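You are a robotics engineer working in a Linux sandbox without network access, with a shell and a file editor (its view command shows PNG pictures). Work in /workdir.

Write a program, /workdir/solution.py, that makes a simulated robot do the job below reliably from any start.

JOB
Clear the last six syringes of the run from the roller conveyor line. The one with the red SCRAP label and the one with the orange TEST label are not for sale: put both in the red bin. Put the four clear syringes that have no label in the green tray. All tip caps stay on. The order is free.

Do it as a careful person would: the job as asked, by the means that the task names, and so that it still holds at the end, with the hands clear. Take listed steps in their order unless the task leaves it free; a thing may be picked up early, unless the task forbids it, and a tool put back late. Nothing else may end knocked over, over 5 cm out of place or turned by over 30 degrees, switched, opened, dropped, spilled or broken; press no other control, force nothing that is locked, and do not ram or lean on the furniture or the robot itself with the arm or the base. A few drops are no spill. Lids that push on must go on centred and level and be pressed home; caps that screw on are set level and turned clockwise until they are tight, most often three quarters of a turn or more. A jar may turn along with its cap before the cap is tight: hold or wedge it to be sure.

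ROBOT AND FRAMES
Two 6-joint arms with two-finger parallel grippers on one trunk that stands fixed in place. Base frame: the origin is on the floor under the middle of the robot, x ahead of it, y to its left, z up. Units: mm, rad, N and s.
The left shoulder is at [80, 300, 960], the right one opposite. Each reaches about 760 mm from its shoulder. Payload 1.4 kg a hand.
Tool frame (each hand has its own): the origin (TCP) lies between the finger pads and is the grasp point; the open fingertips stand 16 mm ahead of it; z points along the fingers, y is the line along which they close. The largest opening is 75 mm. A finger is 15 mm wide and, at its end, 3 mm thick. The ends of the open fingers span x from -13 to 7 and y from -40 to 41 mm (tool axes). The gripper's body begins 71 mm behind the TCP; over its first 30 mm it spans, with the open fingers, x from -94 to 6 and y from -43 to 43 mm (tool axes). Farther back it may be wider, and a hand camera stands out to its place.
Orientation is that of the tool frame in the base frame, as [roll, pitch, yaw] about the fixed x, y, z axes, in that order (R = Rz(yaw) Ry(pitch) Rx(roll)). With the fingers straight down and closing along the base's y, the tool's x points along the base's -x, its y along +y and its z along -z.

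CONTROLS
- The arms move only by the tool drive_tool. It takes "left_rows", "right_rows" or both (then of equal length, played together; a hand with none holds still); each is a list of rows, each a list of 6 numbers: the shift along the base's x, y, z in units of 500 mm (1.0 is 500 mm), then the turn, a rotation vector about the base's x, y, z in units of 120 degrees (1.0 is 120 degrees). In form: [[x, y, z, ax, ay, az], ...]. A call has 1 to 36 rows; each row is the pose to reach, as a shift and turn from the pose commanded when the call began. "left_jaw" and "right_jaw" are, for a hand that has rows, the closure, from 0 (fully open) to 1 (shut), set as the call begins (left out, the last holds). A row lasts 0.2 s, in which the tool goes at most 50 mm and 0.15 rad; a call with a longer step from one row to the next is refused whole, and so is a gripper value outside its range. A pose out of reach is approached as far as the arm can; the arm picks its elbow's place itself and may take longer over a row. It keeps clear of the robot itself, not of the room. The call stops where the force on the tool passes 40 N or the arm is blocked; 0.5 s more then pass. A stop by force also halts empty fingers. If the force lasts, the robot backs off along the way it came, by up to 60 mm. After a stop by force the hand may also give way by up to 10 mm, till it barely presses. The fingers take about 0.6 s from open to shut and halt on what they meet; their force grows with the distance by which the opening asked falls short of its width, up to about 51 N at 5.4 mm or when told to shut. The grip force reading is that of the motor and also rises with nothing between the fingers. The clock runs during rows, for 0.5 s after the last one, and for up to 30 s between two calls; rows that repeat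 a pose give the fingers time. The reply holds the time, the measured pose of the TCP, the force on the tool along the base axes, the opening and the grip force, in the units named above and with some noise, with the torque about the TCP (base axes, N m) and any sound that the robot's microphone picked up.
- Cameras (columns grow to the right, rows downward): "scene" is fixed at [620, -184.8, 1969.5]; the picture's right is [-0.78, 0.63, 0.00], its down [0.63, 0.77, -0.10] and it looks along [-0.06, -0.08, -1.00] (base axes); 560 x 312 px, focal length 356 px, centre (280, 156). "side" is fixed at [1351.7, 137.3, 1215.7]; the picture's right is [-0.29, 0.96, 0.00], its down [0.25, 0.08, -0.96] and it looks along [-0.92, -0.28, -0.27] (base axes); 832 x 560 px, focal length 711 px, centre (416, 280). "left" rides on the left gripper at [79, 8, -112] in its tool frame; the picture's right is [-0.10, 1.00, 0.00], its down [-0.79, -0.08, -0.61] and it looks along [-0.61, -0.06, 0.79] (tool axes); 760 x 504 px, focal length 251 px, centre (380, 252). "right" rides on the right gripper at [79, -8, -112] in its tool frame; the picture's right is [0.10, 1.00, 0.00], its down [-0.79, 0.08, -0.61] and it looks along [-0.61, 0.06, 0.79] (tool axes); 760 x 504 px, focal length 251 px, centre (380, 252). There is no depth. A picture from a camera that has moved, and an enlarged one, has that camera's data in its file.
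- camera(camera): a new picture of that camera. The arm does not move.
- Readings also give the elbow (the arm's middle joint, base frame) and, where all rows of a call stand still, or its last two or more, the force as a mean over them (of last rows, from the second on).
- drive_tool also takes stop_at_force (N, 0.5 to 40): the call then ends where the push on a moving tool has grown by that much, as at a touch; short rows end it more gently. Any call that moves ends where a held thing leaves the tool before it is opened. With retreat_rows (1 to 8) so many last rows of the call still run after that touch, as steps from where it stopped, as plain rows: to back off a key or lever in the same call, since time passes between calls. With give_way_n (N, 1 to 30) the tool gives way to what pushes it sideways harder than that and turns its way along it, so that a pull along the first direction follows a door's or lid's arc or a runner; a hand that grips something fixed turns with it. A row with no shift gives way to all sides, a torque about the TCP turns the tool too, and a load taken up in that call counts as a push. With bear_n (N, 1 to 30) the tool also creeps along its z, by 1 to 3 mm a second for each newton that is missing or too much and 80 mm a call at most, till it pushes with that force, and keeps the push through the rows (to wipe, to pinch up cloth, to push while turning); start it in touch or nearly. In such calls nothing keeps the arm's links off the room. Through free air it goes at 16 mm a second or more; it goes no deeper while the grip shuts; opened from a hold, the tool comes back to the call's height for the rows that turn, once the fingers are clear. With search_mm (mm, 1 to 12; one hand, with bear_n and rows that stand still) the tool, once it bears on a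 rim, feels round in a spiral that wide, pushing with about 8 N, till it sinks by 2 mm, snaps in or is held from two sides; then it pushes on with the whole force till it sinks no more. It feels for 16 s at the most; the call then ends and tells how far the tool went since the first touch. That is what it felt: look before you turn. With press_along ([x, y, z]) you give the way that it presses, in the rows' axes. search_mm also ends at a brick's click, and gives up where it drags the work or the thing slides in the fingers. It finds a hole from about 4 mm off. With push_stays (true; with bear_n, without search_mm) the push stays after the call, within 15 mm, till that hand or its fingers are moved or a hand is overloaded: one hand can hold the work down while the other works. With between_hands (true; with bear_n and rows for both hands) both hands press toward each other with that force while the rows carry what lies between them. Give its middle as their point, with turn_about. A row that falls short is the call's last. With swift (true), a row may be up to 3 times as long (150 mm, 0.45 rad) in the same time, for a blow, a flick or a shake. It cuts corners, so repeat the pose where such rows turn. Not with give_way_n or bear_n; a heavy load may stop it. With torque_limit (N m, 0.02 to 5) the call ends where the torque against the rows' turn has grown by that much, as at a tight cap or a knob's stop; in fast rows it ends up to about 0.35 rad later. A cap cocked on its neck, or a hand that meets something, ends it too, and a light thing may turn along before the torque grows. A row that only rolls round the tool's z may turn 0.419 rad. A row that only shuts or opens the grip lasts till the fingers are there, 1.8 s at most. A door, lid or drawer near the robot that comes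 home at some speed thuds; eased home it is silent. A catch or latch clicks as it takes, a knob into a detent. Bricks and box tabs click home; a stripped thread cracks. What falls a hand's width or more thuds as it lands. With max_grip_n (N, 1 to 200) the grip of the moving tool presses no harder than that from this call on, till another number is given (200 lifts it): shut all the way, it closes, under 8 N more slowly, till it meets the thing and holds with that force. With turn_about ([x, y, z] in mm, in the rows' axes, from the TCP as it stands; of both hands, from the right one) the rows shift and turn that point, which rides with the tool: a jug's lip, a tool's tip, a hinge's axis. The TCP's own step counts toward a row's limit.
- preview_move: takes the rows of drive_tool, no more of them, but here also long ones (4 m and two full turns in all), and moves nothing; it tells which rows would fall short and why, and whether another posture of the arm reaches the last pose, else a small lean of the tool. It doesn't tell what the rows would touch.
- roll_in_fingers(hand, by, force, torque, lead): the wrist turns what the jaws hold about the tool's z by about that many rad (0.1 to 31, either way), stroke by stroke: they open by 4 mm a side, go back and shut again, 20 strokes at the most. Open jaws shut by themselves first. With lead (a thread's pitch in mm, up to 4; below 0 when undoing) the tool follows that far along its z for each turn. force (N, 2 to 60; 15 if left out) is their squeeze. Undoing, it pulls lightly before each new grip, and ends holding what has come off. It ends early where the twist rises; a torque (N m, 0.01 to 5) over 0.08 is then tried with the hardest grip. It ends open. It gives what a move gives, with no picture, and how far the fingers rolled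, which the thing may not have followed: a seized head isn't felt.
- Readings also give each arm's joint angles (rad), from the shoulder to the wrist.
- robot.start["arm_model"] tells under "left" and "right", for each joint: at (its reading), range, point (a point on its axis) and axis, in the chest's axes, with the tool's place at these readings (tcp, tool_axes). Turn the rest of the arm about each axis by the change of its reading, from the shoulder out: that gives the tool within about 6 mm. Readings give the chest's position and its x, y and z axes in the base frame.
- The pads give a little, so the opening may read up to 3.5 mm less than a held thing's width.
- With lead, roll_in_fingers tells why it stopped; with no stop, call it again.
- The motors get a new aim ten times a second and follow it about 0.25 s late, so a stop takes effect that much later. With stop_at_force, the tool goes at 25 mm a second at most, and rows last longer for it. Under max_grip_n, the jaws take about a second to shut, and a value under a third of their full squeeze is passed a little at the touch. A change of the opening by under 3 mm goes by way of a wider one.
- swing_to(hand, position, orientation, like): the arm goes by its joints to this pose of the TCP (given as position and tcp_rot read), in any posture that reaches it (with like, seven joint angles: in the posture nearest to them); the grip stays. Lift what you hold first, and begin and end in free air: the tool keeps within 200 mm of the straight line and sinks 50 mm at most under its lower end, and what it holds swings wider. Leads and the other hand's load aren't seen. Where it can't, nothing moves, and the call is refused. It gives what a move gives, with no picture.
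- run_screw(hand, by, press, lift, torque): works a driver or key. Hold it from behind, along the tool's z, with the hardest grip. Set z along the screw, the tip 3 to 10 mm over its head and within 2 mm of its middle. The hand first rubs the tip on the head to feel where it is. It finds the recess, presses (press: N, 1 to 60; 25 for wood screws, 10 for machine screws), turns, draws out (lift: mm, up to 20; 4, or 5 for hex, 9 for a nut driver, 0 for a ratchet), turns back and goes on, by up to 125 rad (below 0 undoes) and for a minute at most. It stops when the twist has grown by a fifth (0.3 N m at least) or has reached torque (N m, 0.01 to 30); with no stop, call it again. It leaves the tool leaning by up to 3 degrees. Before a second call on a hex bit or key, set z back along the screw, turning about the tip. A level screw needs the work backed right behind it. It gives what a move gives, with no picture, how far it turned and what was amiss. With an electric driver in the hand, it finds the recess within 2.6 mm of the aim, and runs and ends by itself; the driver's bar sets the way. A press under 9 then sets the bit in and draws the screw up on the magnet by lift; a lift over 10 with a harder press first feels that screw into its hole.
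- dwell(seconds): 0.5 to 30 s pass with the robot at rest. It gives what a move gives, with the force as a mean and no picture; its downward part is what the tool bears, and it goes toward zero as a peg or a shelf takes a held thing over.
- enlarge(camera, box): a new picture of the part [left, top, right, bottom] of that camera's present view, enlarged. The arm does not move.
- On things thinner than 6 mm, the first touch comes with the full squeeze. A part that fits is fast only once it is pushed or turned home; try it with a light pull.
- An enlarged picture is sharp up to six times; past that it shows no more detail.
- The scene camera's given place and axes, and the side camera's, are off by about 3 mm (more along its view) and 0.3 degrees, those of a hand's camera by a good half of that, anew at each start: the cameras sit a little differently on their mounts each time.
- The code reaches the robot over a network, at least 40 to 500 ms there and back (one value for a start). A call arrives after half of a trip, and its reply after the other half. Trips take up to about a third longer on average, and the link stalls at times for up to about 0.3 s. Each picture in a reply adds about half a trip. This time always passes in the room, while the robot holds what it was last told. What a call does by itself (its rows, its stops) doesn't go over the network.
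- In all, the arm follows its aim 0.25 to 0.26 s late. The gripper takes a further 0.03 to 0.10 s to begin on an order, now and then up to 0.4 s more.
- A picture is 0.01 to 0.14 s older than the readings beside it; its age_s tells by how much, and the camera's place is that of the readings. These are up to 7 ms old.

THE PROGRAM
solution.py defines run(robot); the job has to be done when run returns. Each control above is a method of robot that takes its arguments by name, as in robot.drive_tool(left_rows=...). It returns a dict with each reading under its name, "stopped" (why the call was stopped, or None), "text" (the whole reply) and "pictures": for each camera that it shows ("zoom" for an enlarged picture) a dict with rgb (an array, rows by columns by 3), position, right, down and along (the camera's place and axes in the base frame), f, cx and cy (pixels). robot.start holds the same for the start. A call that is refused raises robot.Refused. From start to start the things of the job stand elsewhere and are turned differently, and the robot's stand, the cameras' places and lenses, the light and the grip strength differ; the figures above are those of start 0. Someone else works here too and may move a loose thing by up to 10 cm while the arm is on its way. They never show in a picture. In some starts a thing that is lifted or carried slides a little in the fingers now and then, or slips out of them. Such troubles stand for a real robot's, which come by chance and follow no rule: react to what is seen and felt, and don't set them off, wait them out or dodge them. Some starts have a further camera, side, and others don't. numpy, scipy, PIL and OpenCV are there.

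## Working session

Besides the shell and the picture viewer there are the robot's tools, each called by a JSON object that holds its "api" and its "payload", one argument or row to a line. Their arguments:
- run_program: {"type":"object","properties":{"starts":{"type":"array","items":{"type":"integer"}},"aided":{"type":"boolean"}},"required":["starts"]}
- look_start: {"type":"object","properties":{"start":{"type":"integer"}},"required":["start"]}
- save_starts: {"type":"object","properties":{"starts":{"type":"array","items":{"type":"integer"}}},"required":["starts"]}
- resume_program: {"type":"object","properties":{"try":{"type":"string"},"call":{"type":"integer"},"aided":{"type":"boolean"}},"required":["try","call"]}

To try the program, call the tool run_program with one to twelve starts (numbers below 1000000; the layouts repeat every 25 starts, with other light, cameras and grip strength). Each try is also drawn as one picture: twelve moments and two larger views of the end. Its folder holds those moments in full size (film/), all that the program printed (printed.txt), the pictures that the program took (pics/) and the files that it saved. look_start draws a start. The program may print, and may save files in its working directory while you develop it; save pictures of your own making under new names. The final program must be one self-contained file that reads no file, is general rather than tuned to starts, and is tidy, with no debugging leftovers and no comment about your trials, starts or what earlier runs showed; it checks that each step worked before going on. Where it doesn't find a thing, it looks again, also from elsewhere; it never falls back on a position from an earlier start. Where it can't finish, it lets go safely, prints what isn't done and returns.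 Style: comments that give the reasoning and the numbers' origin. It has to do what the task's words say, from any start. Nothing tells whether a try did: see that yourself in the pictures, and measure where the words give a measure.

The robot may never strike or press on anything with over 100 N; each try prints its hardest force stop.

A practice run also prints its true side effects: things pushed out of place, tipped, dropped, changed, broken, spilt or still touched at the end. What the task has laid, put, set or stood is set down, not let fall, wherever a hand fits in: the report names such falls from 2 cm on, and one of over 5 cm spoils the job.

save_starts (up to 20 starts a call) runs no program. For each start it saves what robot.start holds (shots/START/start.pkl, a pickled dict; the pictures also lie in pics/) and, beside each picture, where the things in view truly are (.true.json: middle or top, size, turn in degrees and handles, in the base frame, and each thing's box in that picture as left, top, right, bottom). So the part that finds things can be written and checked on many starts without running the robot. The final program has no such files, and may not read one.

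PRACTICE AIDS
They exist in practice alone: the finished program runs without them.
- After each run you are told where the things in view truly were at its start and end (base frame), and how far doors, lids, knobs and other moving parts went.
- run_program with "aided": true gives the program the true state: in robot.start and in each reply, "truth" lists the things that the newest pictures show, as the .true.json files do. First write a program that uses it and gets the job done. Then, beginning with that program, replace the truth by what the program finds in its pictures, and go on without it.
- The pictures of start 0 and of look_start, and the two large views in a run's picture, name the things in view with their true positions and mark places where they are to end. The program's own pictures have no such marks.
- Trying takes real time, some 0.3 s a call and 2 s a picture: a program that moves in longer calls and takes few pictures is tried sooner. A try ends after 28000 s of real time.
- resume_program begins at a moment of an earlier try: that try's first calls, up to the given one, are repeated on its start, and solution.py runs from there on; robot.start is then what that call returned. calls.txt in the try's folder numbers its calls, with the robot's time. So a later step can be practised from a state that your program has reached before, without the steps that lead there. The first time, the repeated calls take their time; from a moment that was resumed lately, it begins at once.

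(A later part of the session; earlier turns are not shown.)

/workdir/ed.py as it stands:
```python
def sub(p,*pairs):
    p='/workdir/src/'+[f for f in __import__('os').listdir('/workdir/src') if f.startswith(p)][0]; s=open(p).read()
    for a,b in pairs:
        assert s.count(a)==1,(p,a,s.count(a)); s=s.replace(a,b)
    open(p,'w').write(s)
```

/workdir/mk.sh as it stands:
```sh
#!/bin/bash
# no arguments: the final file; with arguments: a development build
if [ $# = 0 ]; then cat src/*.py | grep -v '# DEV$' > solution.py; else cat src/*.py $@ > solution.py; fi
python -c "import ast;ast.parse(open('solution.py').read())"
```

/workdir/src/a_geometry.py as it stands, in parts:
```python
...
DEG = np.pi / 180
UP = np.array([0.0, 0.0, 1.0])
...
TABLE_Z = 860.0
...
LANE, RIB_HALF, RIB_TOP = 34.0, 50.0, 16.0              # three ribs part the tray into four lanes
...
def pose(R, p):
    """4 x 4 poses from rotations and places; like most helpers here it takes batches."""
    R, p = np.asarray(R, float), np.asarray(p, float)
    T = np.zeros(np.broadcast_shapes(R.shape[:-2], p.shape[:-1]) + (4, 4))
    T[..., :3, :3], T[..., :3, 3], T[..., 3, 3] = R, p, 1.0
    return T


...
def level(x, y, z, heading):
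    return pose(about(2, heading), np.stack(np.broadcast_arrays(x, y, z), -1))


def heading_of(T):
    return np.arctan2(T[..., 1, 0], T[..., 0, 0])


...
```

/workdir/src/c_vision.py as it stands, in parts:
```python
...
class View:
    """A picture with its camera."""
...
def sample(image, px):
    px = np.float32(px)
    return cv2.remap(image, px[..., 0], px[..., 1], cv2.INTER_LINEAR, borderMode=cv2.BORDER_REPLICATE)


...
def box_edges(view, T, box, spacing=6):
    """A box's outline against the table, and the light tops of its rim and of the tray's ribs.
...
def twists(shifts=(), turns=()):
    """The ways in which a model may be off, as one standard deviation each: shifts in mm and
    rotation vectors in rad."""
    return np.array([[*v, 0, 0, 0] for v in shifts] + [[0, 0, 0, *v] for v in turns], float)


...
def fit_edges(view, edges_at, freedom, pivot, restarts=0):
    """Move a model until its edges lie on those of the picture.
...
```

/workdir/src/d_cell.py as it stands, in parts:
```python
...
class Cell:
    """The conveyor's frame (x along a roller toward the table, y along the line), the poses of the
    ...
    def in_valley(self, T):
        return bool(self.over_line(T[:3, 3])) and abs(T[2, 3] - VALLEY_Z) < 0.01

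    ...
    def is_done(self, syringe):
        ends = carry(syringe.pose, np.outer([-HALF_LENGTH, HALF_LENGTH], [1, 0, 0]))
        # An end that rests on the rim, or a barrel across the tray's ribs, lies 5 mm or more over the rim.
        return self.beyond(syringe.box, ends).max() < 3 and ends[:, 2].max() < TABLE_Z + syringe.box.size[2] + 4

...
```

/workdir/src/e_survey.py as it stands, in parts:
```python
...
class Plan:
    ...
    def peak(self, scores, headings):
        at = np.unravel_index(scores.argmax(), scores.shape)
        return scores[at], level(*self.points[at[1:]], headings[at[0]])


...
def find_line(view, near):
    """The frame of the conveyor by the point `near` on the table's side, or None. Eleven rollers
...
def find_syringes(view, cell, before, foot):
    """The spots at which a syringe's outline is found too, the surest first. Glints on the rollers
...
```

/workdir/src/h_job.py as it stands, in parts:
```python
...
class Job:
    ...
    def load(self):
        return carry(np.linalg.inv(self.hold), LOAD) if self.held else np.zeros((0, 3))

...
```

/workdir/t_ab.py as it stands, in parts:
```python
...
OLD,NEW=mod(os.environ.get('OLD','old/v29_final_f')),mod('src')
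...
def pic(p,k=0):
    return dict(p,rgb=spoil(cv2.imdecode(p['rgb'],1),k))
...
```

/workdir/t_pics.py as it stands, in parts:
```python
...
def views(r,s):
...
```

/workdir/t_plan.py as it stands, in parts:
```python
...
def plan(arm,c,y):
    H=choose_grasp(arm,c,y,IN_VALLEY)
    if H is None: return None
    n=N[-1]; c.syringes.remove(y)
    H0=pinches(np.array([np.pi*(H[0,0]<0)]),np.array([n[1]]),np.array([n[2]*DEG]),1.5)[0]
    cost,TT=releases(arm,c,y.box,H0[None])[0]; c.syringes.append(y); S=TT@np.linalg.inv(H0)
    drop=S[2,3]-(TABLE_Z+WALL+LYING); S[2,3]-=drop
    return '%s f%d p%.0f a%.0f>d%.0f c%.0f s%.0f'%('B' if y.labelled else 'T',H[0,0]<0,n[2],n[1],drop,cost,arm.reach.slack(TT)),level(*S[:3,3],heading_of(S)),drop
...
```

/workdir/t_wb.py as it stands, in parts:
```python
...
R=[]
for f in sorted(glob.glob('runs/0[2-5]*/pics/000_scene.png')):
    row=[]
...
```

```bash
cd /workdir && python - <<'EOF'
from ed import sub
sub('e',('''def find_box(view, box):
    """The pose of a box, or None: a patch of its colour and size, with none of that colour round it."""
''','''def box_guesses(view, box, last):
    """Rough poses of a box: where it last stood (if known), and a patch of its colour and size
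    with none of that colour round it."""
    if last is not None:
        yield last
'''),
('''    # Bleached pixels have lost the camera's colour cast, and so may seem greener than the table.
    colour[sample(view.rgb, plan.px)[..., :2].min(-1) > 240] = 0
''',''),
('''    # The arm may hide part of it, so a little under half of its colour and its edges will do.
    support, found = 0.45, None
    for _ in range(2):
        score, T = plan.peak(scores, headings)
        T[2, 3] = TABLE_Z
        fit = fit_edges(view, lambda move: box_edges(view, move @ T, box, 4),
                        twists(6 * T[:3, :2].T, [4 * DEG * UP]), T[:3, 3], restarts=6)
        if score > 0.4 and fit.support > support and fit.weakest > 0.15:
            support, found = fit.support, fit.move @ T
        if support > 0.8:
            break
        # The boxes are not far from square, so the patch may have matched best crosswise.
        scores[abs(np.cos(headings - heading_of(T))) > np.cos(45 * DEG)] = 0
    return found
''','''    for _ in range(2):
        score, T = plan.peak(scores, headings)
        if score > 0.4:
            # The patch may be a lane off, where a rib or a syringe would pass for a wall.
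            yield from level(*T[:2, 3], TABLE_Z, heading_of(T)) @ level(0, [0, -LANE, LANE], 0, 0)
        # The boxes are not far from square, so the patch may have matched best crosswise.
        scores[abs(np.cos(headings - heading_of(T))) > np.cos(45 * DEG)] = 0


def find_box(view, box, last=None):
    """The pose of a box, or None. The arm may hide part of it, so a little under half of its edges
    will do; but a wrong pose can match two thirds of them, so only a better fit ends the search."""
    support, found = 0.45, None
    for T in box_guesses(view, box, last):
        fit = fit_edges(view, lambda move: box_edges(view, move @ T, box, 4),
                        twists(6 * T[:3, :2].T, [4 * DEG * UP]), T[:3, 3], restarts=6)
        if fit.support > support and fit.weakest > 0.15:
            support, found = fit.support, fit.move @ T
        if support > 0.8:
            break
    return found
'''))
sub('h',("find_box(view, box)\n","find_box(view, box, known.boxes.get(box))\n"))
EOF
cat > t_ab_scene.py <<'EOF'
"scene surveys, old against new: t_ab_scene.py spoil views(e.g. 0,4,6) [every] [old]"
from t_ab import *
K=int(sys.argv[1]); WHICH=eval(sys.argv[2]+','); EVERY=int(sys.argv[3]) if len(sys.argv)>3 else 1; foot=np.array([60,-300,919.]); BEST={}
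MODS=(OLD,NEW) if len(sys.argv)>4 else (NEW,)
def spy(M):
    f=M.fit_edges
    def g(*a,**k): F=f(*a,**k); BEST.setdefault('s',[]).append(F.support); return F
    M.fit_edges=g
spy(OLD); spy(NEW)
def one(f):
    V=list(pickle.load(open(f,'rb')).items()); out=[]
    v=NEW.View(pic(V[0][1])); ref={b.name:NEW.find_box(v,b) for b in (NEW.TRAY,NEW.BIN)}
    if any(T is None for T in ref.values()): return [(f,'noref')]
    for M in MODS:
        line=M.find_line(M.View(pic(V[0][1],K)),(ref['green tray'][:3,3]+foot)/2)
        for i in WHICH:
            if i>=len(V): continue
            v=M.View(pic(V[i][1],K)); c=M.Cell(line); row=dict(f=f[11:-4],i=i,M=M is NEW,bad=[])
            for b in (M.TRAY,M.BIN):
                BEST.clear(); T=M.find_box(v,b); row[b.name]=max(BEST.get('s',[0]))
                if T is None: row['bad'].append('no '+b.name); continue
                c.boxes[b]=T; d=np.linalg.norm((T-ref[b.name])[:2,3])
                if d>9 or abs(T[:3,0]@ref[b.name][:3,0])<.99: row['bad'].append((b.name,round(d)))
            if line is None: row['bad'].append('no line')
            if c.complete:
                S=[]
                for y in M.find_syringes(v,c,None,foot):
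                    if len(S)<6 and not any(map(y.coincides,S)): S.append(y)
                odd=[(y.pose[:3,3].round().tolist(),y.labelled) for y in S if not c.is_done(y) and not c.in_valley(y.pose)]
                if len(S)!=6 or odd or sum(y.labelled for y in S)!=2: row['bad'].append((len(S),sum(y.labelled for y in S),odd))
            out.append(row)
    return out
if __name__=='__main__':
    F=sorted(glob.glob('view/cache/*.pkl'))[::EVERY]; F+=[f for f in glob.glob('view/cache/*805185.pkl') if f not in F]
    with Pool() as p: R=sum(p.map(one,F,1),[])
    print([r for r in R if isinstance(r,tuple)]); R=[r for r in R if isinstance(r,dict)]
    for new in sorted({r['M'] for r in R}):
        Q=[r for r in R if r['M']==new]; print('NEW' if new else 'OLD',len(Q),'bad',sum(bool(r['bad']) for r in Q),*[np.percentile([r[k] for r in Q],[0,2,10,50]).round(2) for k in ('green tray','red bin')])
        for r in [r for r in Q if r['bad']][:25]: print('  ',r['f'],r['i'],str(r['bad'])[:110])
EOF
time timeout 575 python t_ab_scene.py 0 4,6 1 old
```

```text
real	9m35.012s
user	0m0.497s
sys	0m0.086s
```

```bash
cd /workdir && pkill -f t_ab_scene; (python t_ab_scene.py 0 4,6 1 old > view/s0.txt 2>&1; python t_ab_scene.py 1 5 2 old > view/s1.txt 2>&1; python t_ab_scene.py 2 5 2 old > view/s2.txt 2>&1; python t_ab_scene.py 3 5 2 old > view/s3.txt 2>&1; tail -n 60 view/s?.txt)
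```

```text
Still running in the background as job /tmp/bash_jobs.1000/5e97dfe6bfee (pid 16138).
```

```bash
cd /workdir && tail -n 60 view/s?.txt
```

```text
==> view/s0.txt <==
[]
OLD 164 bad 8 [0.31 0.6  0.84 0.98] [0.56 0.76 0.87 1.  ]
   022_start303 6 [('green tray', 11)]
   022_start304 6 [(6, 1, [([474.0, -545.0, 898.0], False)])]
   030_start414 6 [(6, 2, [([500.0, -572.0, 892.0], True)])]
   031_start430 4 ['no green tray']
   031_start430 6 ['no green tray']
   050_start469364 6 [(6, 2, [([492.0, -574.0, 892.0], True)])]
   050_start805185 4 [('green tray', 33), (5, 2, [])]
   050_start805185 6 [('green tray', 33), (6, 2, [([546.0, -324.0, 879.0], False)])]
NEW 164 bad 6 [0.   0.81 0.87 0.99] [0.61 0.82 0.87 1.  ]
   022_start303 6 [('green tray', 11)]
   022_start304 6 [(6, 1, [([475.0, -545.0, 898.0], False)])]
   030_start414 6 [(6, 2, [([500.0, -572.0, 892.0], True)])]
   031_start430 4 ['no green tray']
   031_start430 6 ['no green tray']
   050_start469364 6 [(6, 1, [([494.0, -544.0, 893.0], False)])]

==> view/s1.txt <==
[]
OLD 42 bad 6 [0.28 0.31 0.5  0.87] [0.78 0.81 0.85 1.  ]
   030_start414 5 ['no green tray']
   031_start430 5 ['no green tray']
   041_start438 5 ['no green tray']
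   048_start450 5 [('green tray', 313), (3, 2, [])]
   048_start456 5 [('green tray', 34), (6, 2, [([481.0, -317.0, 873.0], False)])]
   050_start805185 5 ['no green tray']
NEW 42 bad 1 [0.   0.63 0.84 0.98] [0.8  0.81 0.85 1.  ]
   031_start430 5 ['no green tray']

==> view/s2.txt <==
[]
OLD 42 bad 1 [0.4  0.7  0.83 0.98] [0.82 0.85 0.89 1.  ]
   031_start430 5 ['no green tray']
NEW 42 bad 1 [0.   0.63 0.88 0.99] [0.82 0.85 0.89 1.  ]
   031_start430 5 ['no green tray']

==> view/s3.txt <==
[]
OLD 42 bad 3 [0.3  0.45 0.67 0.94] [0.76 0.78 0.85 0.99]
   030_start414 5 [(6, 2, [([46.0, -562.0, 898.0], False)])]
   031_start430 5 ['no green tray']
   050_start805185 5 [('green tray', 33), (5, 2, [])]
NEW 42 bad 1 [0.   0.62 0.79 0.96] [0.76 0.79 0.85 0.99]
   031_start430 5 ['no green tray']
```

{"api": "save_starts", "payload": {
  "starts": [700000,700001,700002,700003,700004,700005,700006,700007,700008,700009,700010,700011,700012,700013,700014,700015,700016,700017,700018,700019]
}}

```text
shots/700000: start.pkl, pics/000_scene.true.json, pics/000_right.true.json, pics/000_left.true.json, pics/000_side.true.json
shots/700001: start.pkl, pics/000_scene.true.json, pics/000_right.true.json, pics/000_left.true.json, pics/000_side.true.json
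shots/700002: start.pkl, pics/000_scene.true.json, pics/000_right.true.json, pics/000_left.true.json, pics/000_side.true.json
shots/700003: start.pkl, pics/000_scene.true.json, pics/000_right.true.json, pics/000_left.true.json, pics/000_side.true.json
shots/700004: start.pkl, pics/000_scene.true.json, pics/000_right.true.json, pics/000_left.true.json, pics/000_side.true.json
shots/700005: start.pkl, pics/000_scene.true.json, pics/000_right.true.json, pics/000_left.true.json, pics/000_side.true.json
shots/700006: start.pkl, pics/000_scene.true.json, pics/000_right.true.json, pics/000_left.true.json, pics/000_side.true.json
shots/700007: start.pkl, pics/000_scene.true.json, pics/000_right.true.json, pics/000_left.true.json, pics/000_side.true.json
shots/700008: start.pkl, pics/000_scene.true.json, pics/000_right.true.json, pics/000_left.true.json, pics/000_side.true.json
shots/700009: start.pkl, pics/000_scene.true.json, pics/000_right.true.json, pics/000_left.true.json, pics/000_side.true.json
shots/700010: start.pkl, pics/000_scene.true.json, pics/000_right.true.json, pics/000_left.true.json, pics/000_side.true.json
shots/700011: start.pkl, pics/000_scene.true.json, pics/000_right.true.json, pics/000_left.true.json, pics/000_side.true.json
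shots/700012: start.pkl, pics/000_scene.true.json, pics/000_right.true.json, pics/000_left.true.json, pics/000_side.true.json
shots/700013: start.pkl, pics/000_scene.true.json, pics/000_right.true.json, pics/000_left.true.json, pics/000_side.true.json
shots/700014: start.pkl, pics/000_scene.true.json, pics/000_right.true.json, pics/000_left.true.json, pics/000_side.true.json
shots/700015: start.pkl, pics/000_scene.true.json, pics/000_right.true.json, pics/000_left.true.json, pics/000_side.true.json
shots/700016: start.pkl, pics/000_scene.true.json, pics/000_right.true.json, pics/000_left.true.json, pics/000_side.true.json
shots/700017: start.pkl, pics/000_scene.true.json, pics/000_right.true.json, pics/000_left.true.json, pics/000_side.true.json
shots/700018: start.pkl, pics/000_scene.true.json, pics/000_right.true.json, pics/000_left.true.json, pics/000_side.true.json
shots/700019: start.pkl, pics/000_scene.true.json, pics/000_right.true.json, pics/000_left.true.json, pics/000_side.true.json
```

```bash
cd /workdir && ls shots/700000 shots/700000/pics
```

```text
shots/700000:
pics
start.pkl

shots/700000/pics:
000_left.json
000_left.png
000_left.true.json
000_right.json
000_right.png
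000_right.true.json
000_scene.json
000_scene.png
000_scene.true.json
000_side.json
000_side.png
000_side.true.json
```

```bash
cd /workdir && cat > t_screen.py <<'EOF'
from t_pics import *
def m(f):
    im=np.float32(cv2.imread(f)[...,::-1]); r,g,b=cv2.split(np.log(cv2.GaussianBlur(im,(0,0),.7)+25)); y=im.mean(-1)
    k=np.array([[1,-2,1],[-2,4,-2],[1,-2,1]],np.float32)/6
    e1=abs(cv2.Laplacian(cv2.GaussianBlur(y,(0,0),.6),-1)); e2=abs(cv2.Laplacian(cv2.GaussianBlur(y,(0,0),1.8),-1))
    return [np.median(g-r),np.median(g-b),np.mean(im.max(-1)>250),np.median(y)/100,np.median(abs(cv2.filter2D(y,-1,k))),np.percentile(e1,99)/np.percentile(e2,99)]
old=np.array([m(f)+m(f.replace('scene','right')) for f in sorted(glob.glob('runs/0[2-5]*/pics/000_scene.png'))])
print('g-r g-b clip median noise sharp (scene, hand)'); print(np.percentile(old,[2,50,98],axis=0).round(2))
for f in sorted(glob.glob('shots/7*/pics/000_scene.png')):
    x=np.array(m(f)+m(f.replace('scene','right'))); p=(old<x).mean(0)
    ex=[(i,round(x[i],2)) for i in range(12) if (p[i]<.03 and i%6 in (0,1,3,5)) or (p[i]>.97 and i%6!=5)]
    if ex: print(f[6:12],[(i,float(v)) for i,v in ex])
EOF
python t_screen.py; ./mk.sh dev.py
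```

```text
g-r g-b clip median noise sharp (scene, hand)
[[-0.03 -0.13  0.    0.96  0.51  4.41 -0.03 -0.11  0.    0.79  0.44  2.93]
 [ 0.02 -0.07  0.02  1.22  0.72  6.04  0.01 -0.06  0.03  0.98  0.5   5.02]
 [ 0.07 -0.02  0.11  1.64  1.04  8.4   0.07 -0.01  0.11  1.19  0.61  7.86]]
700003 [(0, -0.09)]
700004 [(2, 0.1), (7, -0.12), (8, 0.15), (9, 1.33)]
700006 [(3, 1.6)]
700007 [(0, 0.07)]
700009 [(0, -0.04)]
700010 [(7, -0.01)]
700011 [(0, -0.03)]
700013 [(7, -0.11)]
```

{"api": "run_program", "payload": {
  "starts": [805185,700003,700004,700006,700007,700009,700010,700013]
}}

```text
start 805185: the program ran to its end; ended at 331 s after 199 calls; force stops 0; side effects: none; picture: runs/052_start805185/film.png
truly, at the start (base frame, mm): syringe middle [521.0, -568.0, 890.0], turned 0.0 degrees; syringe tray middle [621.0, -348.0, 872.0], turned -178.0 degrees; syringe middle [394.0, -567.0, 890.0], turned 0.0 degrees; syringe middle [331.0, -566.0, 890.0], turned 0.0 degrees; syringe middle [267.0, -567.0, 890.0], turned 0.0 degrees; test syringe middle [458.0, -563.0, 890.0], turned 180.0 degrees; reject bin middle [626.0, -175.0, 897.0], turned -91.0 degrees; scrap syringe middle [204.0, -563.0, 890.0], turned 180.0 degrees; tip cap middle [203.0, -497.0, 890.0], turned 180.0 degrees; syringe plunger middle [204.0, -584.0, 890.0], slid to -0.0 (shut 0.0, open 66.0); tip cap middle [267.0, -501.0, 891.0], turned 0.0 degrees; syringe plunger middle [267.0, -588.0, 890.0], slid to 0.0 (shut 0.0, open 66.0); tip cap middle [331.0, -500.0, 891.0], turned 0.0 degrees; syringe plunger middle [331.0, -587.0, 890.0], slid to 0.0 (shut 0.0, open 66.0); roller chain middle [346.0, -560.0, 879.0], slid to -0.0 (shut -4.0, open 36.0); tip cap middle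 [394.0, -501.0, 891.0], turned 0.0 degrees
truly, at the end (base frame, mm): syringe middle [576.0, -336.0, 876.0], turned -179.0 degrees; syringe tray middle [621.0, -348.0, 872.0], turned -178.0 degrees; syringe middle [644.0, -353.0, 876.0], turned 0.0 degrees; syringe middle [608.0, -355.0, 877.0], turned -2.0 degrees; syringe middle [666.0, -334.0, 876.0], turned -179.0 degrees; test syringe middle [644.0, -167.0, 875.0], turned -90.0 degrees; reject bin middle [626.0, -175.0, 897.0], turned -91.0 degrees; scrap syringe middle [642.0, -208.0, 875.0], turned -91.0 degrees; tip cap middle [579.0, -164.0, 872.0], turned -90.0 degrees; tip cap middle [576.0, -208.0, 872.0], turned -91.0 degrees; syringe plunger middle [575.0, -315.0, 877.0], slid to -0.0 (shut 0.0, open 66.0); tip cap middle [604.0, -289.0, 873.0], turned -2.0 degrees
truly, parts that move: syringe plunger slides from 0 (shut) to 66 (open) mm: -0 at the start, -0 to -0 on the way, -0 at the end; roller chain slides from -4 (shut) to 36 (open) mm: -0 at the start, -0 to -0 on the way, -0 at the end; speed dial turns from 0 (shut) to 100 (open) degrees: 50 at the start, 50 to 50 on the way, 50 at the end; conveyor emergency stop slides from 0 (shut) to 8 (open) mm: 0 at the start, 0 to 0 on the way, 0 at the end
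Done: 4 of 4 syringes seen in the green tray.
Done: 2 of 2 syringes seen in the red bin.

start 700003: the program ran to its end; ended at 330 s after 217 calls; force stops 0; side effects: none; picture: runs/052_start700003/film.png
truly, at the start (base frame, mm): syringe middle [521.0, -568.0, 890.0], turned 0.0 degrees; syringe tray middle [622.0, -354.0, 872.0], turned -80.0 degrees; syringe middle [394.0, -567.0, 890.0], turned 0.0 degrees; syringe middle [331.0, -566.0, 890.0], turned 0.0 degrees; syringe middle [267.0, -567.0, 890.0], turned 0.0 degrees; test syringe middle [458.0, -563.0, 890.0], turned 180.0 degrees; reject bin middle [614.0, -161.0, 897.0], turned -86.0 degrees; scrap syringe middle [204.0, -563.0, 890.0], turned 180.0 degrees; tip cap middle [203.0, -497.0, 890.0], turned 180.0 degrees; syringe plunger middle [204.0, -584.0, 890.0], slid to -0.0 (shut 0.0, open 66.0); tip cap middle [267.0, -501.0, 891.0], turned 0.0 degrees; syringe plunger middle [267.0, -588.0, 890.0], slid to 0.0 (shut 0.0, open 66.0); tip cap middle [331.0, -500.0, 891.0], turned 0.0 degrees; syringe plunger middle [331.0, -587.0, 890.0], slid to 0.0 (shut 0.0, open 66.0); roller chain middle [346.0, -560.0, 879.0], slid to -0.0 (shut -4.0, open 36.0); tip cap middle [394.0, -501.0, 891.0], turned 0.0 degrees
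truly, at the end (base frame, mm): syringe middle [634.0, -364.0, 877.0], turned 101.0 degrees; syringe tray middle [622.0, -354.0, 872.0], turned -80.0 degrees; syringe middle [620.0, -297.0, 876.0], turned 95.0 degrees; syringe middle [638.0, -396.0, 877.0], turned 95.0 degrees; syringe middle [628.0, -329.0, 876.0], turned 101.0 degrees; test syringe middle [622.0, -156.0, 875.0], turned -80.0 degrees; reject bin middle [614.0, -161.0, 897.0], turned -85.0 degrees; scrap syringe middle [627.0, -190.0, 875.0], turned -86.0 degrees; tip cap middle [556.0, -161.0, 872.0], turned -80.0 degrees; tip cap middle [562.0, -196.0, 872.0], turned -86.0 degrees; tip cap middle [555.0, -307.0, 873.0], turned 95.0 degrees; tip cap middle [563.0, -343.0, 874.0], turned 101.0 degrees; syringe plunger middle [643.0, -154.0, 876.0], slid to 0.0 (shut 0.0, open 66.0)
truly, parts that move: syringe plunger slides from 0 (shut) to 66 (open) mm: -0 at the start, -0 to -0 on the way, 0 at the end; roller chain slides from -4 (shut) to 36 (open) mm: -0 at the start, -0 to -0 on the way, -0 at the end; speed dial turns from 0 (shut) to 100 (open) degrees: 50 at the start, 50 to 50 on the way, 50 at the end; conveyor emergency stop slides from 0 (shut) to 8 (open) mm: 0 at the start, 0 to 0 on the way, 0 at the end
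Done: 4 of 4 syringes seen in the green tray.
Done: 2 of 2 syringes seen in the red bin.

start 700004: the program ran to its end; ended at 367 s after 241 calls; force stops 0; side effects: none; picture: runs/052_start700004/film.png
truly, at the start (base frame, mm): syringe middle [521.0, -568.0, 890.0], turned 0.0 degrees; syringe tray middle [616.0, -343.0, 872.0], turned 68.0 degrees; syringe middle [394.0, -567.0, 890.0], turned 0.0 degrees; syringe middle [331.0, -566.0, 890.0], turned 0.0 degrees; syringe middle [267.0, -567.0, 890.0], turned 0.0 degrees; test syringe middle [458.0, -563.0, 890.0], turned 180.0 degrees; reject bin middle [704.0, -154.0, 897.0], turned 92.0 degrees; scrap syringe middle [204.0, -563.0, 890.0], turned 180.0 degrees; syringe plunger middle [204.0, -584.0, 890.0], slid to -0.0 (shut 0.0, open 66.0); tip cap middle [203.0, -497.0, 890.0], turned 180.0 degrees; tip cap middle [267.0, -501.0, 891.0], turned 0.0 degrees; syringe plunger middle [267.0, -588.0, 890.0], slid to 0.0 (shut 0.0, open 66.0); tip cap middle [331.0, -500.0, 891.0], turned 0.0 degrees; syringe plunger middle [331.0, -587.0, 890.0], slid to 0.0 (shut 0.0, open 66.0); roller chain middle [346.0, -560.0, 879.0], slid to -0.0 (shut -4.0, open 36.0); tip cap middle [394.0, -501.0, 891.0], turned 0.0 degrees
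truly, at the end (base frame, mm): syringe middle [633.0, -325.0, 876.0], turned 68.0 degrees; syringe tray middle [616.0, -343.0, 872.0], turned 68.0 degrees; syringe middle [621.0, -357.0, 877.0], turned 64.0 degrees; syringe middle [607.0, -388.0, 878.0], turned 53.0 degrees; syringe middle [644.0, -297.0, 875.0], turned 71.0 degrees; test syringe middle [710.0, -140.0, 875.0], turned -85.0 degrees; reject bin middle [704.0, -154.0, 897.0], turned 92.0 degrees; scrap syringe middle [717.0, -188.0, 875.0], turned 80.0 degrees; tip cap middle [582.0, -274.0, 873.0], turned 71.0 degrees; tip cap middle [572.0, -301.0, 873.0], turned 68.0 degrees; tip cap middle [560.0, -332.0, 874.0], turned 64.0 degrees; tip cap middle [546.0, -363.0, 875.0], turned 53.0 degrees
truly, parts that move: syringe plunger slides from 0 (shut) to 66 (open) mm: -0 at the start, -0 to -0 on the way, -0 at the end; roller chain slides from -4 (shut) to 36 (open) mm: -0 at the start, -0 to -0 on the way, -0 at the end; conveyor emergency stop slides from 0 (shut) to 8 (open) mm: 0 at the start, 0 to 0 on the way, 0 at the end; speed dial turns from 0 (shut) to 100 (open) degrees: 50 at the start, 50 to 50 on the way, 50 at the end
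Done: 4 of 4 syringes seen in the green tray.
Done: 2 of 2 syringes seen in the red bin.

start 700006: the program ran to its end; ended at 314 s after 193 calls; force stops 0; side effects: none; picture: runs/052_start700006/film.png
truly, at the start (base frame, mm): syringe middle [471.0, -568.0, 890.0], turned 0.0 degrees; syringe tray middle [568.0, -341.0, 870.0], turned 2.0 degrees; syringe middle [344.0, -567.0, 890.0], turned 0.0 degrees; syringe middle [281.0, -566.0, 890.0], turned 0.0 degrees; syringe middle [217.0, -567.0, 890.0], turned 0.0 degrees; test syringe middle [408.0, -563.0, 890.0], turned 180.0 degrees; reject bin middle [585.0, -175.0, 897.0], turned 90.0 degrees; scrap syringe middle [154.0, -563.0, 890.0], turned 180.0 degrees; tip cap middle [153.0, -497.0, 890.0], turned 180.0 degrees; syringe plunger middle [154.0, -584.0, 890.0], slid to -0.0 (shut 0.0, open 66.0); tip cap middle [217.0, -501.0, 891.0], turned 0.0 degrees; syringe plunger middle [217.0, -588.0, 890.0], slid to 0.0 (shut 0.0, open 66.0); tip cap middle [281.0, -500.0, 891.0], turned 0.0 degrees; syringe plunger middle [281.0, -587.0, 890.0], slid to 0.0 (shut 0.0, open 66.0); roller chain middle [296.0, -560.0, 879.0], slid to -0.0 (shut -4.0, open 36.0); tip cap middle [344.0, -501.0, 891.0], turned 0.0 degrees
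truly, at the end (base frame, mm): syringe middle [552.0, -351.0, 875.0], turned 3.0 degrees; syringe tray middle [568.0, -341.0, 870.0], turned 2.0 degrees; syringe middle [519.0, -351.0, 875.0], turned 1.0 degrees; syringe middle [582.0, -332.0, 875.0], turned 8.0 degrees; syringe middle [615.0, -330.0, 875.0], turned -178.0 degrees; test syringe middle [600.0, -154.0, 875.0], turned -84.0 degrees; reject bin middle [585.0, -175.0, 897.0], turned 90.0 degrees; scrap syringe middle [601.0, -191.0, 875.0], turned -90.0 degrees; tip cap middle [534.0, -151.0, 872.0], turned -84.0 degrees; tip cap middle [535.0, -192.0, 872.0], turned -90.0 degrees; tip cap middle [517.0, -285.0, 872.0], turned 1.0 degrees; tip cap middle [551.0, -285.0, 872.0], turned 3.0 degrees; syringe plunger middle [520.0, -372.0, 876.0], slid to 0.0 (shut 0.0, open 66.0); syringe plunger middle [621.0, -155.0, 876.0], slid to -0.0 (shut 0.0, open 66.0); sponge middle [680.0, -20.0, 876.0]; syringe plunger middle [622.0, -191.0, 876.0], slid to -0.0 (shut 0.0, open 66.0)
truly, parts that move: syringe plunger slides from 0 (shut) to 66 (open) mm: -0 at the start, -0 to -0 on the way, -0 at the end; roller chain slides from -4 (shut) to 36 (open) mm: -0 at the start, -0 to -0 on the way, -0 at the end; speed dial turns from 0 (shut) to 100 (open) degrees: 50 at the start, 50 to 50 on the way, 50 at the end; conveyor emergency stop slides from 0 (shut) to 8 (open) mm: 0 at the start, 0 to 0 on the way, 0 at the end
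Done: 4 of 4 syringes seen in the green tray.
Done: 2 of 2 syringes seen in the red bin.

start 700007: the program ran to its end; ended at 309 s after 206 calls; force stops 0; side effects: none; picture: runs/052_start700007/film.png
truly, at the start (base frame, mm): syringe middle [471.0, -568.0, 890.0], turned 0.0 degrees; syringe tray middle [585.0, -330.0, 870.0], turned 90.0 degrees; syringe middle [344.0, -567.0, 890.0], turned 0.0 degrees; syringe middle [281.0, -566.0, 890.0], turned 0.0 degrees; syringe middle [217.0, -567.0, 890.0], turned 0.0 degrees; test syringe middle [408.0, -563.0, 890.0], turned 180.0 degrees; reject bin middle [567.0, -170.0, 897.0], turned 98.0 degrees; scrap syringe middle [154.0, -563.0, 890.0], turned 180.0 degrees; tip cap middle [153.0, -497.0, 890.0], turned 180.0 degrees; syringe plunger middle [154.0, -584.0, 890.0], slid to -0.0 (shut 0.0, open 66.0); tip cap middle [217.0, -501.0, 891.0], turned 0.0 degrees; syringe plunger middle [217.0, -588.0, 890.0], slid to 0.0 (shut 0.0, open 66.0); tip cap middle [281.0, -500.0, 891.0], turned 0.0 degrees; syringe plunger middle [281.0, -587.0, 890.0], slid to 0.0 (shut 0.0, open 66.0); roller chain middle [296.0, -560.0, 879.0], slid to -0.0 (shut -4.0, open 36.0); tip cap middle [344.0, -501.0, 891.0], turned 0.0 degrees
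truly, at the end (base frame, mm): syringe middle [593.0, -342.0, 875.0], turned 91.0 degrees; syringe tray middle [585.0, -329.0, 870.0], turned 90.0 degrees; syringe middle [593.0, -313.0, 875.0], turned 88.0 degrees; syringe middle [594.0, -276.0, 875.0], turned -67.0 degrees; syringe middle [593.0, -382.0, 875.0], turned 91.0 degrees; test syringe middle [581.0, -147.0, 875.0], turned -80.0 degrees; reject bin middle [567.0, -170.0, 897.0], turned 98.0 degrees; scrap syringe middle [586.0, -184.0, 875.0], turned -91.0 degrees; tip cap middle [515.0, -157.0, 872.0], turned -80.0 degrees; tip cap middle [520.0, -182.0, 872.0], turned -91.0 degrees; tip cap middle [528.0, -276.0, 872.0], turned -67.0 degrees; tip cap middle [527.0, -312.0, 872.0], turned 88.0 degrees; tip cap middle [527.0, -343.0, 872.0], turned 91.0 degrees; syringe plunger middle [601.0, -144.0, 876.0], slid to -0.0 (shut 0.0, open 66.0); syringe plunger middle [607.0, -184.0, 876.0], slid to -0.0 (shut 0.0, open 66.0); sponge middle [680.0, -20.0, 876.0]
truly, parts that move: syringe plunger slides from 0 (shut) to 66 (open) mm: -0 at the start, -0 to -0 on the way, -0 at the end; roller chain slides from -4 (shut) to 36 (open) mm: -0 at the start, -0 to -0 on the way, -0 at the end; conveyor emergency stop slides from 0 (shut) to 8 (open) mm: 0 at the start, 0 to 0 on the way, 0 at the end; speed dial turns from 0 (shut) to 100 (open) degrees: 50 at the start, 50 to 50 on the way, 50 at the end
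Done: 4 of 4 syringes seen in the green tray.
Done: 2 of 2 syringes seen in the red bin.

start 700009: the program ran to its end; ended at 327 s after 220 calls; force stops 0; side effects: none; picture: runs/052_start700009/film.png
truly, at the start (base frame, mm): syringe middle [521.0, -618.0, 890.0], turned 0.0 degrees; syringe tray middle [619.0, -377.0, 870.0], turned -109.0 degrees; syringe middle [394.0, -617.0, 890.0], turned 0.0 degrees; syringe middle [331.0, -616.0, 890.0], turned 0.0 degrees; syringe middle [267.0, -617.0, 890.0], turned 0.0 degrees; test syringe middle [458.0, -613.0, 890.0], turned 180.0 degrees; reject bin middle [599.0, -142.0, 897.0], turned -176.0 degrees; scrap syringe middle [204.0, -613.0, 890.0], turned 180.0 degrees; tip cap middle [203.0, -547.0, 890.0], turned 180.0 degrees; syringe plunger middle [204.0, -634.0, 890.0], slid to -0.0 (shut 0.0, open 66.0); tip cap middle [267.0, -551.0, 891.0], turned 0.0 degrees; syringe plunger middle [267.0, -638.0, 890.0], slid to 0.0 (shut 0.0, open 66.0); tip cap middle [331.0, -550.0, 891.0], turned 0.0 degrees; syringe plunger middle [331.0, -637.0, 890.0], slid to 0.0 (shut 0.0, open 66.0); roller chain middle [346.0, -610.0, 879.0], slid to -0.0 (shut -4.0, open 36.0); tip cap middle [394.0, -551.0, 891.0], turned 0.0 degrees
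truly, at the end (base frame, mm): syringe middle [637.0, -366.0, 875.0], turned 72.0 degrees; syringe tray middle [619.0, -377.0, 870.0], turned -109.0 degrees; syringe middle [624.0, -396.0, 875.0], turned 68.0 degrees; syringe middle [646.0, -334.0, 875.0], turned 68.0 degrees; syringe middle [612.0, -423.0, 875.0], turned 72.0 degrees; test syringe middle [638.0, -128.0, 875.0], turned 11.0 degrees; reject bin middle [599.0, -142.0, 897.0], turned -176.0 degrees; scrap syringe middle [611.0, -126.0, 875.0], turned 16.0 degrees; syringe plunger middle [605.0, -106.0, 876.0], slid to 0.0 (shut 0.0, open 66.0)
truly, parts that move: syringe plunger slides from 0 (shut) to 66 (open) mm: -0 at the start, -0 to -0 on the way, 0 at the end; roller chain slides from -4 (shut) to 36 (open) mm: -0 at the start, -0 to -0 on the way, -0 at the end; conveyor emergency stop slides from 0 (shut) to 8 (open) mm: 0 at the start, 0 to 0 on the way, 0 at the end
Done: 4 of 4 syringes seen in the green tray.
Done: 2 of 2 syringes seen in the red bin.

start 700010: the program ran to its end; ended at 307 s after 200 calls; force stops 0; side effects: none; picture: runs/052_start700010/film.png
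truly, at the start (base frame, mm): syringe middle [521.0, -568.0, 890.0], turned 0.0 degrees; syringe tray middle [621.0, -348.0, 872.0], turned -178.0 degrees; syringe middle [394.0, -567.0, 890.0], turned 0.0 degrees; syringe middle [331.0, -566.0, 890.0], turned 0.0 degrees; syringe middle [267.0, -567.0, 890.0], turned 0.0 degrees; test syringe middle [458.0, -563.0, 890.0], turned 180.0 degrees; reject bin middle [626.0, -175.0, 897.0], turned -91.0 degrees; scrap syringe middle [204.0, -563.0, 890.0], turned 180.0 degrees; tip cap middle [203.0, -497.0, 890.0], turned 180.0 degrees; syringe plunger middle [204.0, -584.0, 890.0], slid to -0.0 (shut 0.0, open 66.0); tip cap middle [267.0, -501.0, 891.0], turned 0.0 degrees; syringe plunger middle [267.0, -588.0, 890.0], slid to 0.0 (shut 0.0, open 66.0); tip cap middle [331.0, -500.0, 891.0], turned 0.0 degrees; syringe plunger middle [331.0, -587.0, 890.0], slid to 0.0 (shut 0.0, open 66.0); roller chain middle [346.0, -560.0, 879.0], slid to -0.0 (shut -4.0, open 36.0); tip cap middle [394.0, -501.0, 891.0], turned 0.0 degrees
truly, at the end (base frame, mm): syringe middle [610.0, -333.0, 876.0], turned -178.0 degrees; syringe tray middle [621.0, -348.0, 872.0], turned -178.0 degrees; syringe middle [572.0, -341.0, 877.0], turned 179.0 degrees; syringe middle [671.0, -354.0, 877.0], turned -1.0 degrees; syringe middle [644.0, -354.0, 877.0], turned 5.0 degrees; test syringe middle [645.0, -164.0, 875.0], turned -90.0 degrees; reject bin middle [624.0, -179.0, 897.0], turned -90.0 degrees; scrap syringe middle [640.0, -203.0, 875.0], turned -97.0 degrees; tip cap middle [579.0, -161.0, 872.0], turned -90.0 degrees; tip cap middle [575.0, -196.0, 872.0], turned -97.0 degrees; syringe plunger middle [572.0, -320.0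, 877.0], slid to 0.0 (shut 0.0, open 66.0); syringe plunger middle [609.0, -312.0, 877.0], slid to 0.0 (shut 0.0, open 66.0)
truly, parts that move: syringe plunger slides from 0 (shut) to 66 (open) mm: -0 at the start, -0 to 0.2 on the way, 0 at the end; roller chain slides from -4 (shut) to 36 (open) mm: -0 at the start, -0 to -0 on the way, -0 at the end; speed dial turns from 0 (shut) to 100 (open) degrees: 50 at the start, 50 to 50 on the way, 50 at the end; conveyor emergency stop slides from 0 (shut) to 8 (open) mm: 0 at the start, 0 to 0 on the way, 0 at the end
Done: 4 of 4 syringes seen in the green tray.
Done: 2 of 2 syringes seen in the red bin.

start 700013: the program ran to its end; ended at 380 s after 255 calls; force stops 0; side effects: none; picture: runs/052_start700013/film.png
truly, at the start (base frame, mm): syringe middle [770.0, -316.0, 890.0], turned 45.0 degrees; syringe tray middle [659.0, -92.0, 870.0], turned 135.0 degrees; syringe middle [680.0, -405.0, 890.0], turned 45.0 degrees; syringe middle [634.0, -450.0, 890.0], turned 45.0 degrees; syringe middle [589.0, -495.0, 890.0], turned 45.0 degrees; test syringe middle [722.0, -357.0, 890.0], turned -135.0 degrees; reject bin middle [497.0, 47.0, 897.0], turned -145.0 degrees; scrap syringe middle [542.0, -537.0, 890.0], turned -135.0 degrees; sponge middle [530.0, 219.0, 876.0]; tip cap middle [543.0, -448.0, 891.0], turned 45.0 degrees; tip cap middle [495.0, -490.0, 890.0], turned -135.0 degrees; tip cap middle [587.0, -403.0, 891.0], turned 45.0 degrees; tip cap middle [633.0, -359.0, 891.0], turned 45.0 degrees; roller chain middle [641.0, -434.0, 879.0], slid to -0.0 (shut -4.0, open 36.0); tip cap middle [675.0, -311.0, 890.0], turned -135.0 degrees; syringe plunger middle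 [604.0, -510.0, 890.0], slid to 0.0 (shut 0.0, open 66.0)
truly, at the end (base frame, mm): syringe middle [699.0, -120.0, 875.0], turned 136.0 degrees; syringe tray middle [659.0, -92.0, 870.0], turned 135.0 degrees; syringe middle [654.0, -74.0, 875.0], turned 134.0 degrees; syringe middle [633.0, -54.0, 875.0], turned 133.0 degrees; syringe middle [679.0, -98.0, 875.0], turned 136.0 degrees; test syringe middle [488.0, 57.0, 875.0], turned 39.0 degrees; reject bin middle [494.0, 45.0, 897.0], turned -146.0 degrees; scrap syringe middle [509.0, 67.0, 875.0], turned 26.0 degrees; sponge middle [530.0, 219.0, 876.0]; syringe plunger middle [496.0, 84.0, 876.0], slid to 0.0 (shut 0.0, open 66.0); syringe plunger middle [475.0, 73.0, 876.0], slid to 0.0 (shut 0.0, open 66.0); tip cap middle [531.0, 7.0, 872.0], turned 39.0 degrees; tip cap middle [548.0, 14.0, 872.0], turned 26.0 degrees; kitchen scale middle [746.0, 350.0, 869.0], turned 135.0 degrees; tip cap middle [585.0, -100.0, 872.0], turned 133.0 degrees; kitchen scale tare button middle [768.0, 450.0, 879.0], slid to -0.0 (shut 0.0, open 2.0)
truly, parts that move: roller chain slides from -4 (shut) to 36 (open) mm: -0 at the start, -0 to -0 on the way, -0 at the end; syringe plunger slides from 0 (shut) to 66 (open) mm: 0 at the start, 0 to 0 on the way, 0 at the end; kitchen scale tare button slides from 0 (shut) to 2 (open) mm: -0 at the start, -0 to -0 on the way, -0 at the end; conveyor emergency stop slides from 0 (shut) to 8 (open) mm: 0 at the start, 0 to 0 on the way, 0 at the end
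Done: 4 of 4 syringes seen in the green tray.
Done: 2 of 2 syringes seen in the red bin.
```

```bash
cd /workdir && cp -r src old/v30 && grep -v -E ' fit -|spot| down ' runs/052_start700010/notes.txt | awk '/---/{n++} n==2||n==6' | cut -c1-150; grep -h ' down ' runs/052_start700010/notes.txt | tail -7; cat > t_margin.py <<'EOF'
import sys,glob,re,collections
import numpy as np
S=collections.defaultdict(list)
for r in sys.argv[1:]:
    for f in sorted(glob.glob('runs/%03d_*/notes.txt'%int(r))):
        for l in open(f):
            w=l.split()
            if len(w)>5 and w[1]=='fit' and w[2]!='-' and not w[3].startswith(('search','fit_from')): S[w[3]].append((float(w[4]),f[5:-10],w[0],w[2]))
            if len(w)>3 and w[1]=='load': S['load'].append((float(w[3]),f[5:-10],w[0]))
            if len(w)>2 and w[1]=='shut': S['shut'].append((float(w[2]),f[5:-10],w[0])); S['-shut'].append((-float(w[2]),f[5:-10],w[0]))
for k,v in S.items(): print(k,len(v),sorted(v)[:4])
EOF
python t_margin.py 52
```

```text
 66.2 --- [ 517. -549.  890.] False 18.0
 66.2 chose 0 -30 yaw 0 roll 0 cost 8
 75.8  fit 17 sight* 0.94 0.68 [ 0.6 -1.6  0.9] [-0.3 -0.2 -0.1]
 75.8  fit 18 search_syringe* 0.83 0.69 [0.1 0.6 0. ] [0. 0. 0.]
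 75.8  fit 19 search_syringe* 0.63 0.33 [  0.  -17.3   1.4] [-2.1 -0.   0. ]
 75.8 grasp [-61. -30.   0.] 3.0 26.0
 78.8  fit 20 sight* 0.92 0.56 [ 0.9 -0.8 -0.9] [ 0.1  0.1 -0.1]
 78.8  fit 21 sight_syringe* 0.80 0.24 [-0.  -0.1  0. ] [0. 0. 0.]
 82.8 pressed [-0.9 -1.   2. ]
 85.2 shut 17.1 [-1.1 -1.2  1.7]
 86.9  fit 22 fit_from 0.98 0.98 [ 0.1 -1.4  0.6] [0.6 0.  0.1]
 86.9 load 0.98 0.98 [-1.3 -0.1  0.6] [ 0.  -0.6  0.1]
 86.9 release 18 [ 599.1 -340.9   13.2] [ 97. -31.  23.] 29.0
 98.5  fit 23 sight* 1.00 0.98 [2.  4.8 6.1] [-0.8 -0.1  0.4]
 98.5  fit 24 fit_from 1.00 1.00 [-0.1  0.2 -0. ] [0.1 0.  0. ]
 98.5 load 1.00 1.00 [-0.2 -0.1  0. ] [ 0.   0.1 -0. ]
 98.5 release 18 [ 599.1 -340.9   13.2] [ 97. -31.  23.] 29.0
101.3  fit 25 sight* 0.97 0.81 [ 0.   4.  -0.7] [-0.5 -0.2 -0.2]
101.3  fit 26 fit_from 0.96 0.88 [-0.1  0.2  0. ] [ 0.  -0.   0.1]
101.3 load 0.96 0.96 [-0.2 -0.1  0.1] [0.  0.1 0.1]
101.3 release 18 [ 599.1 -340.9   13.3] [ 97. -31.  23.] 32.0
107.4 opened 21.8
113.4 survey 6 [(616.0, -340.0, 92), (620.0, -168.0, -1)]
113.4 chose -15 -22 yaw 0 roll 0 cost 1
247.6 --- [ 199. -544.  890.] True 18.0
247.6 chose 0 -30 yaw 0 roll 0 cost 2
258.4  fit 57 sight* 0.92 0.53 [-0.1  0.4  2.9] [ 0.3 -0.4  0.2]
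258.4  fit 58 search_syringe* 0.76 0.57 [0.1 0.7 0. ] [0. 0. 0.]
258.4  fit 59 search_syringe* 0.59 0.18 [ 0.1 -0.1 -0.4] [-1.  -0.  -0.1]
258.4  fit 60 search_syringe* 0.76 0.58 [ 0.  12.6  0. ] [0. 0. 0.]
258.4  fit 61 search_syringe* 0.58 0.17 [ 0.  11.9 -0.2] [-1.1 -0.   0. ]
258.4  fit 62 search_syringe* 0.85 0.61 [ 0.1 -5.2 -0.8] [ 0.5  0.  -0.1]
258.4  fit 63 search_syringe* 0.54 0.21 [ 0.6  5.6 -2.2] [-2.7 -0.  -6.1]
258.4 grasp [-30. -30.   0.] 3.0 109.0
260.9  fit 64 sight* 0.92 0.53 [-0.5 -0.5 -0.2] [0.2 0.1 0.1]
260.9  fit 65 sight_syringe* 0.74 0.22 [ 0.  -0.1  0. ] [0. 0. 0.]
265.3 pressed [-0.1 -0.9  0.6]
267.8 shut 17.0 [ 0.3 -3.2  0.3]
269.4  fit 66 fit_from 0.96 0.92 [ 0.1 -2.3  0.4] [0.6 0.  0.2]
269.4 load 0.96 0.96 [-2.3 -0.1  0.5] [ 0.  -0.6  0.2]
269.4 release 20 [ 614.2 -175.    12.1] [-37. -32. -18.] 50.0
280.4  fit 67 sight* 0.86 0.63 [-10.8  -0.4   0.3] [ 2.5 -0.2 -0.1]
280.4  fit 68 fit_from 0.91 0.86 [-0.4  0.2  0.1] [0.1 0.1 0. ]
280.4 load 0.91 0.91 [ 0.4 -0.   0.2] [ 0.  -0.2 -0. ]
280.4 release 17 [ 619.  -190.     4.5] [-18. -32.   0.] 30.0
283.6  fit 69 sight* 0.83 0.61 [ 2.4  0.3 -3.4] [-0.1 -0.4  0.5]
283.6  fit 70 fit_from 0.94 0.78 [ 0.1 -0.1  0.1] [-0.  -0.2 -0.1]
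283.6 load 0.94 0.94 [-0.2  0.   0.1] [-0.   0.2 -0.1]
283.6 release 14 [ 619.  -190.     4.5] [-18. -31.   0.] 30.0
298.4 opened 20.7
305.8 survey 6 [(616.0, -340.0, 92), (618.0, -172.0, 0)]
288.2 down [-3.4 -0.8 -6.7]
289.3 down [3.9 0.6 7.2]
290.6 down [-0.6  0.3 -1.2]
291.6 down [ 0.9 -0.1  1.5]
292.9 down [-1.2  0.8 -6.5]
293.9 down [-0.1 -1.1  0.3]
295.1 down [1.9 1.1 3.6]
find_mount 8 [(0.79, '052_start700004', '0.0', '0'), (0.81, '052_start700009', '0.0', '0'), (0.84, '052_start700006', '0.0', '0'), (0.85, '052_start700007', '0.0', '0')]
sight* 205 [(0.76, '052_start700004', '70.1', '18'), (0.77, '052_start805185', '22.2', '8'), (0.79, '052_start700009', '176.7', '47'), (0.8, '052_start700013', '15.7', '6')]
sight_syringe* 52 [(0.72, '052_start700004', '272.2', '63'), (0.73, '052_start805185', '282.6', '273'), (0.74, '052_start700006', '20.7', '9'), (0.74, '052_start700009', '278.6', '177')]
shut 51 [(6.4, '052_start700013', '209.8'), (8.1, '052_start700013', '309.4'), (16.6, '052_start700004', '133.3'), (16.6, '052_start700004', '182.0')]
-shut 51 [(-17.4, '052_start700003', '29.9'), (-17.2, '052_start700003', '290.7'), (-17.2, '052_start700013', '349.3'), (-17.1, '052_start700004', '325.8')]
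load 147 [(0.63, '052_start805185', '145.2'), (0.71, '052_start805185', '187.7'), (0.82, '052_start805185', '252.9'), (0.84, '052_start700007', '174.4')]
```

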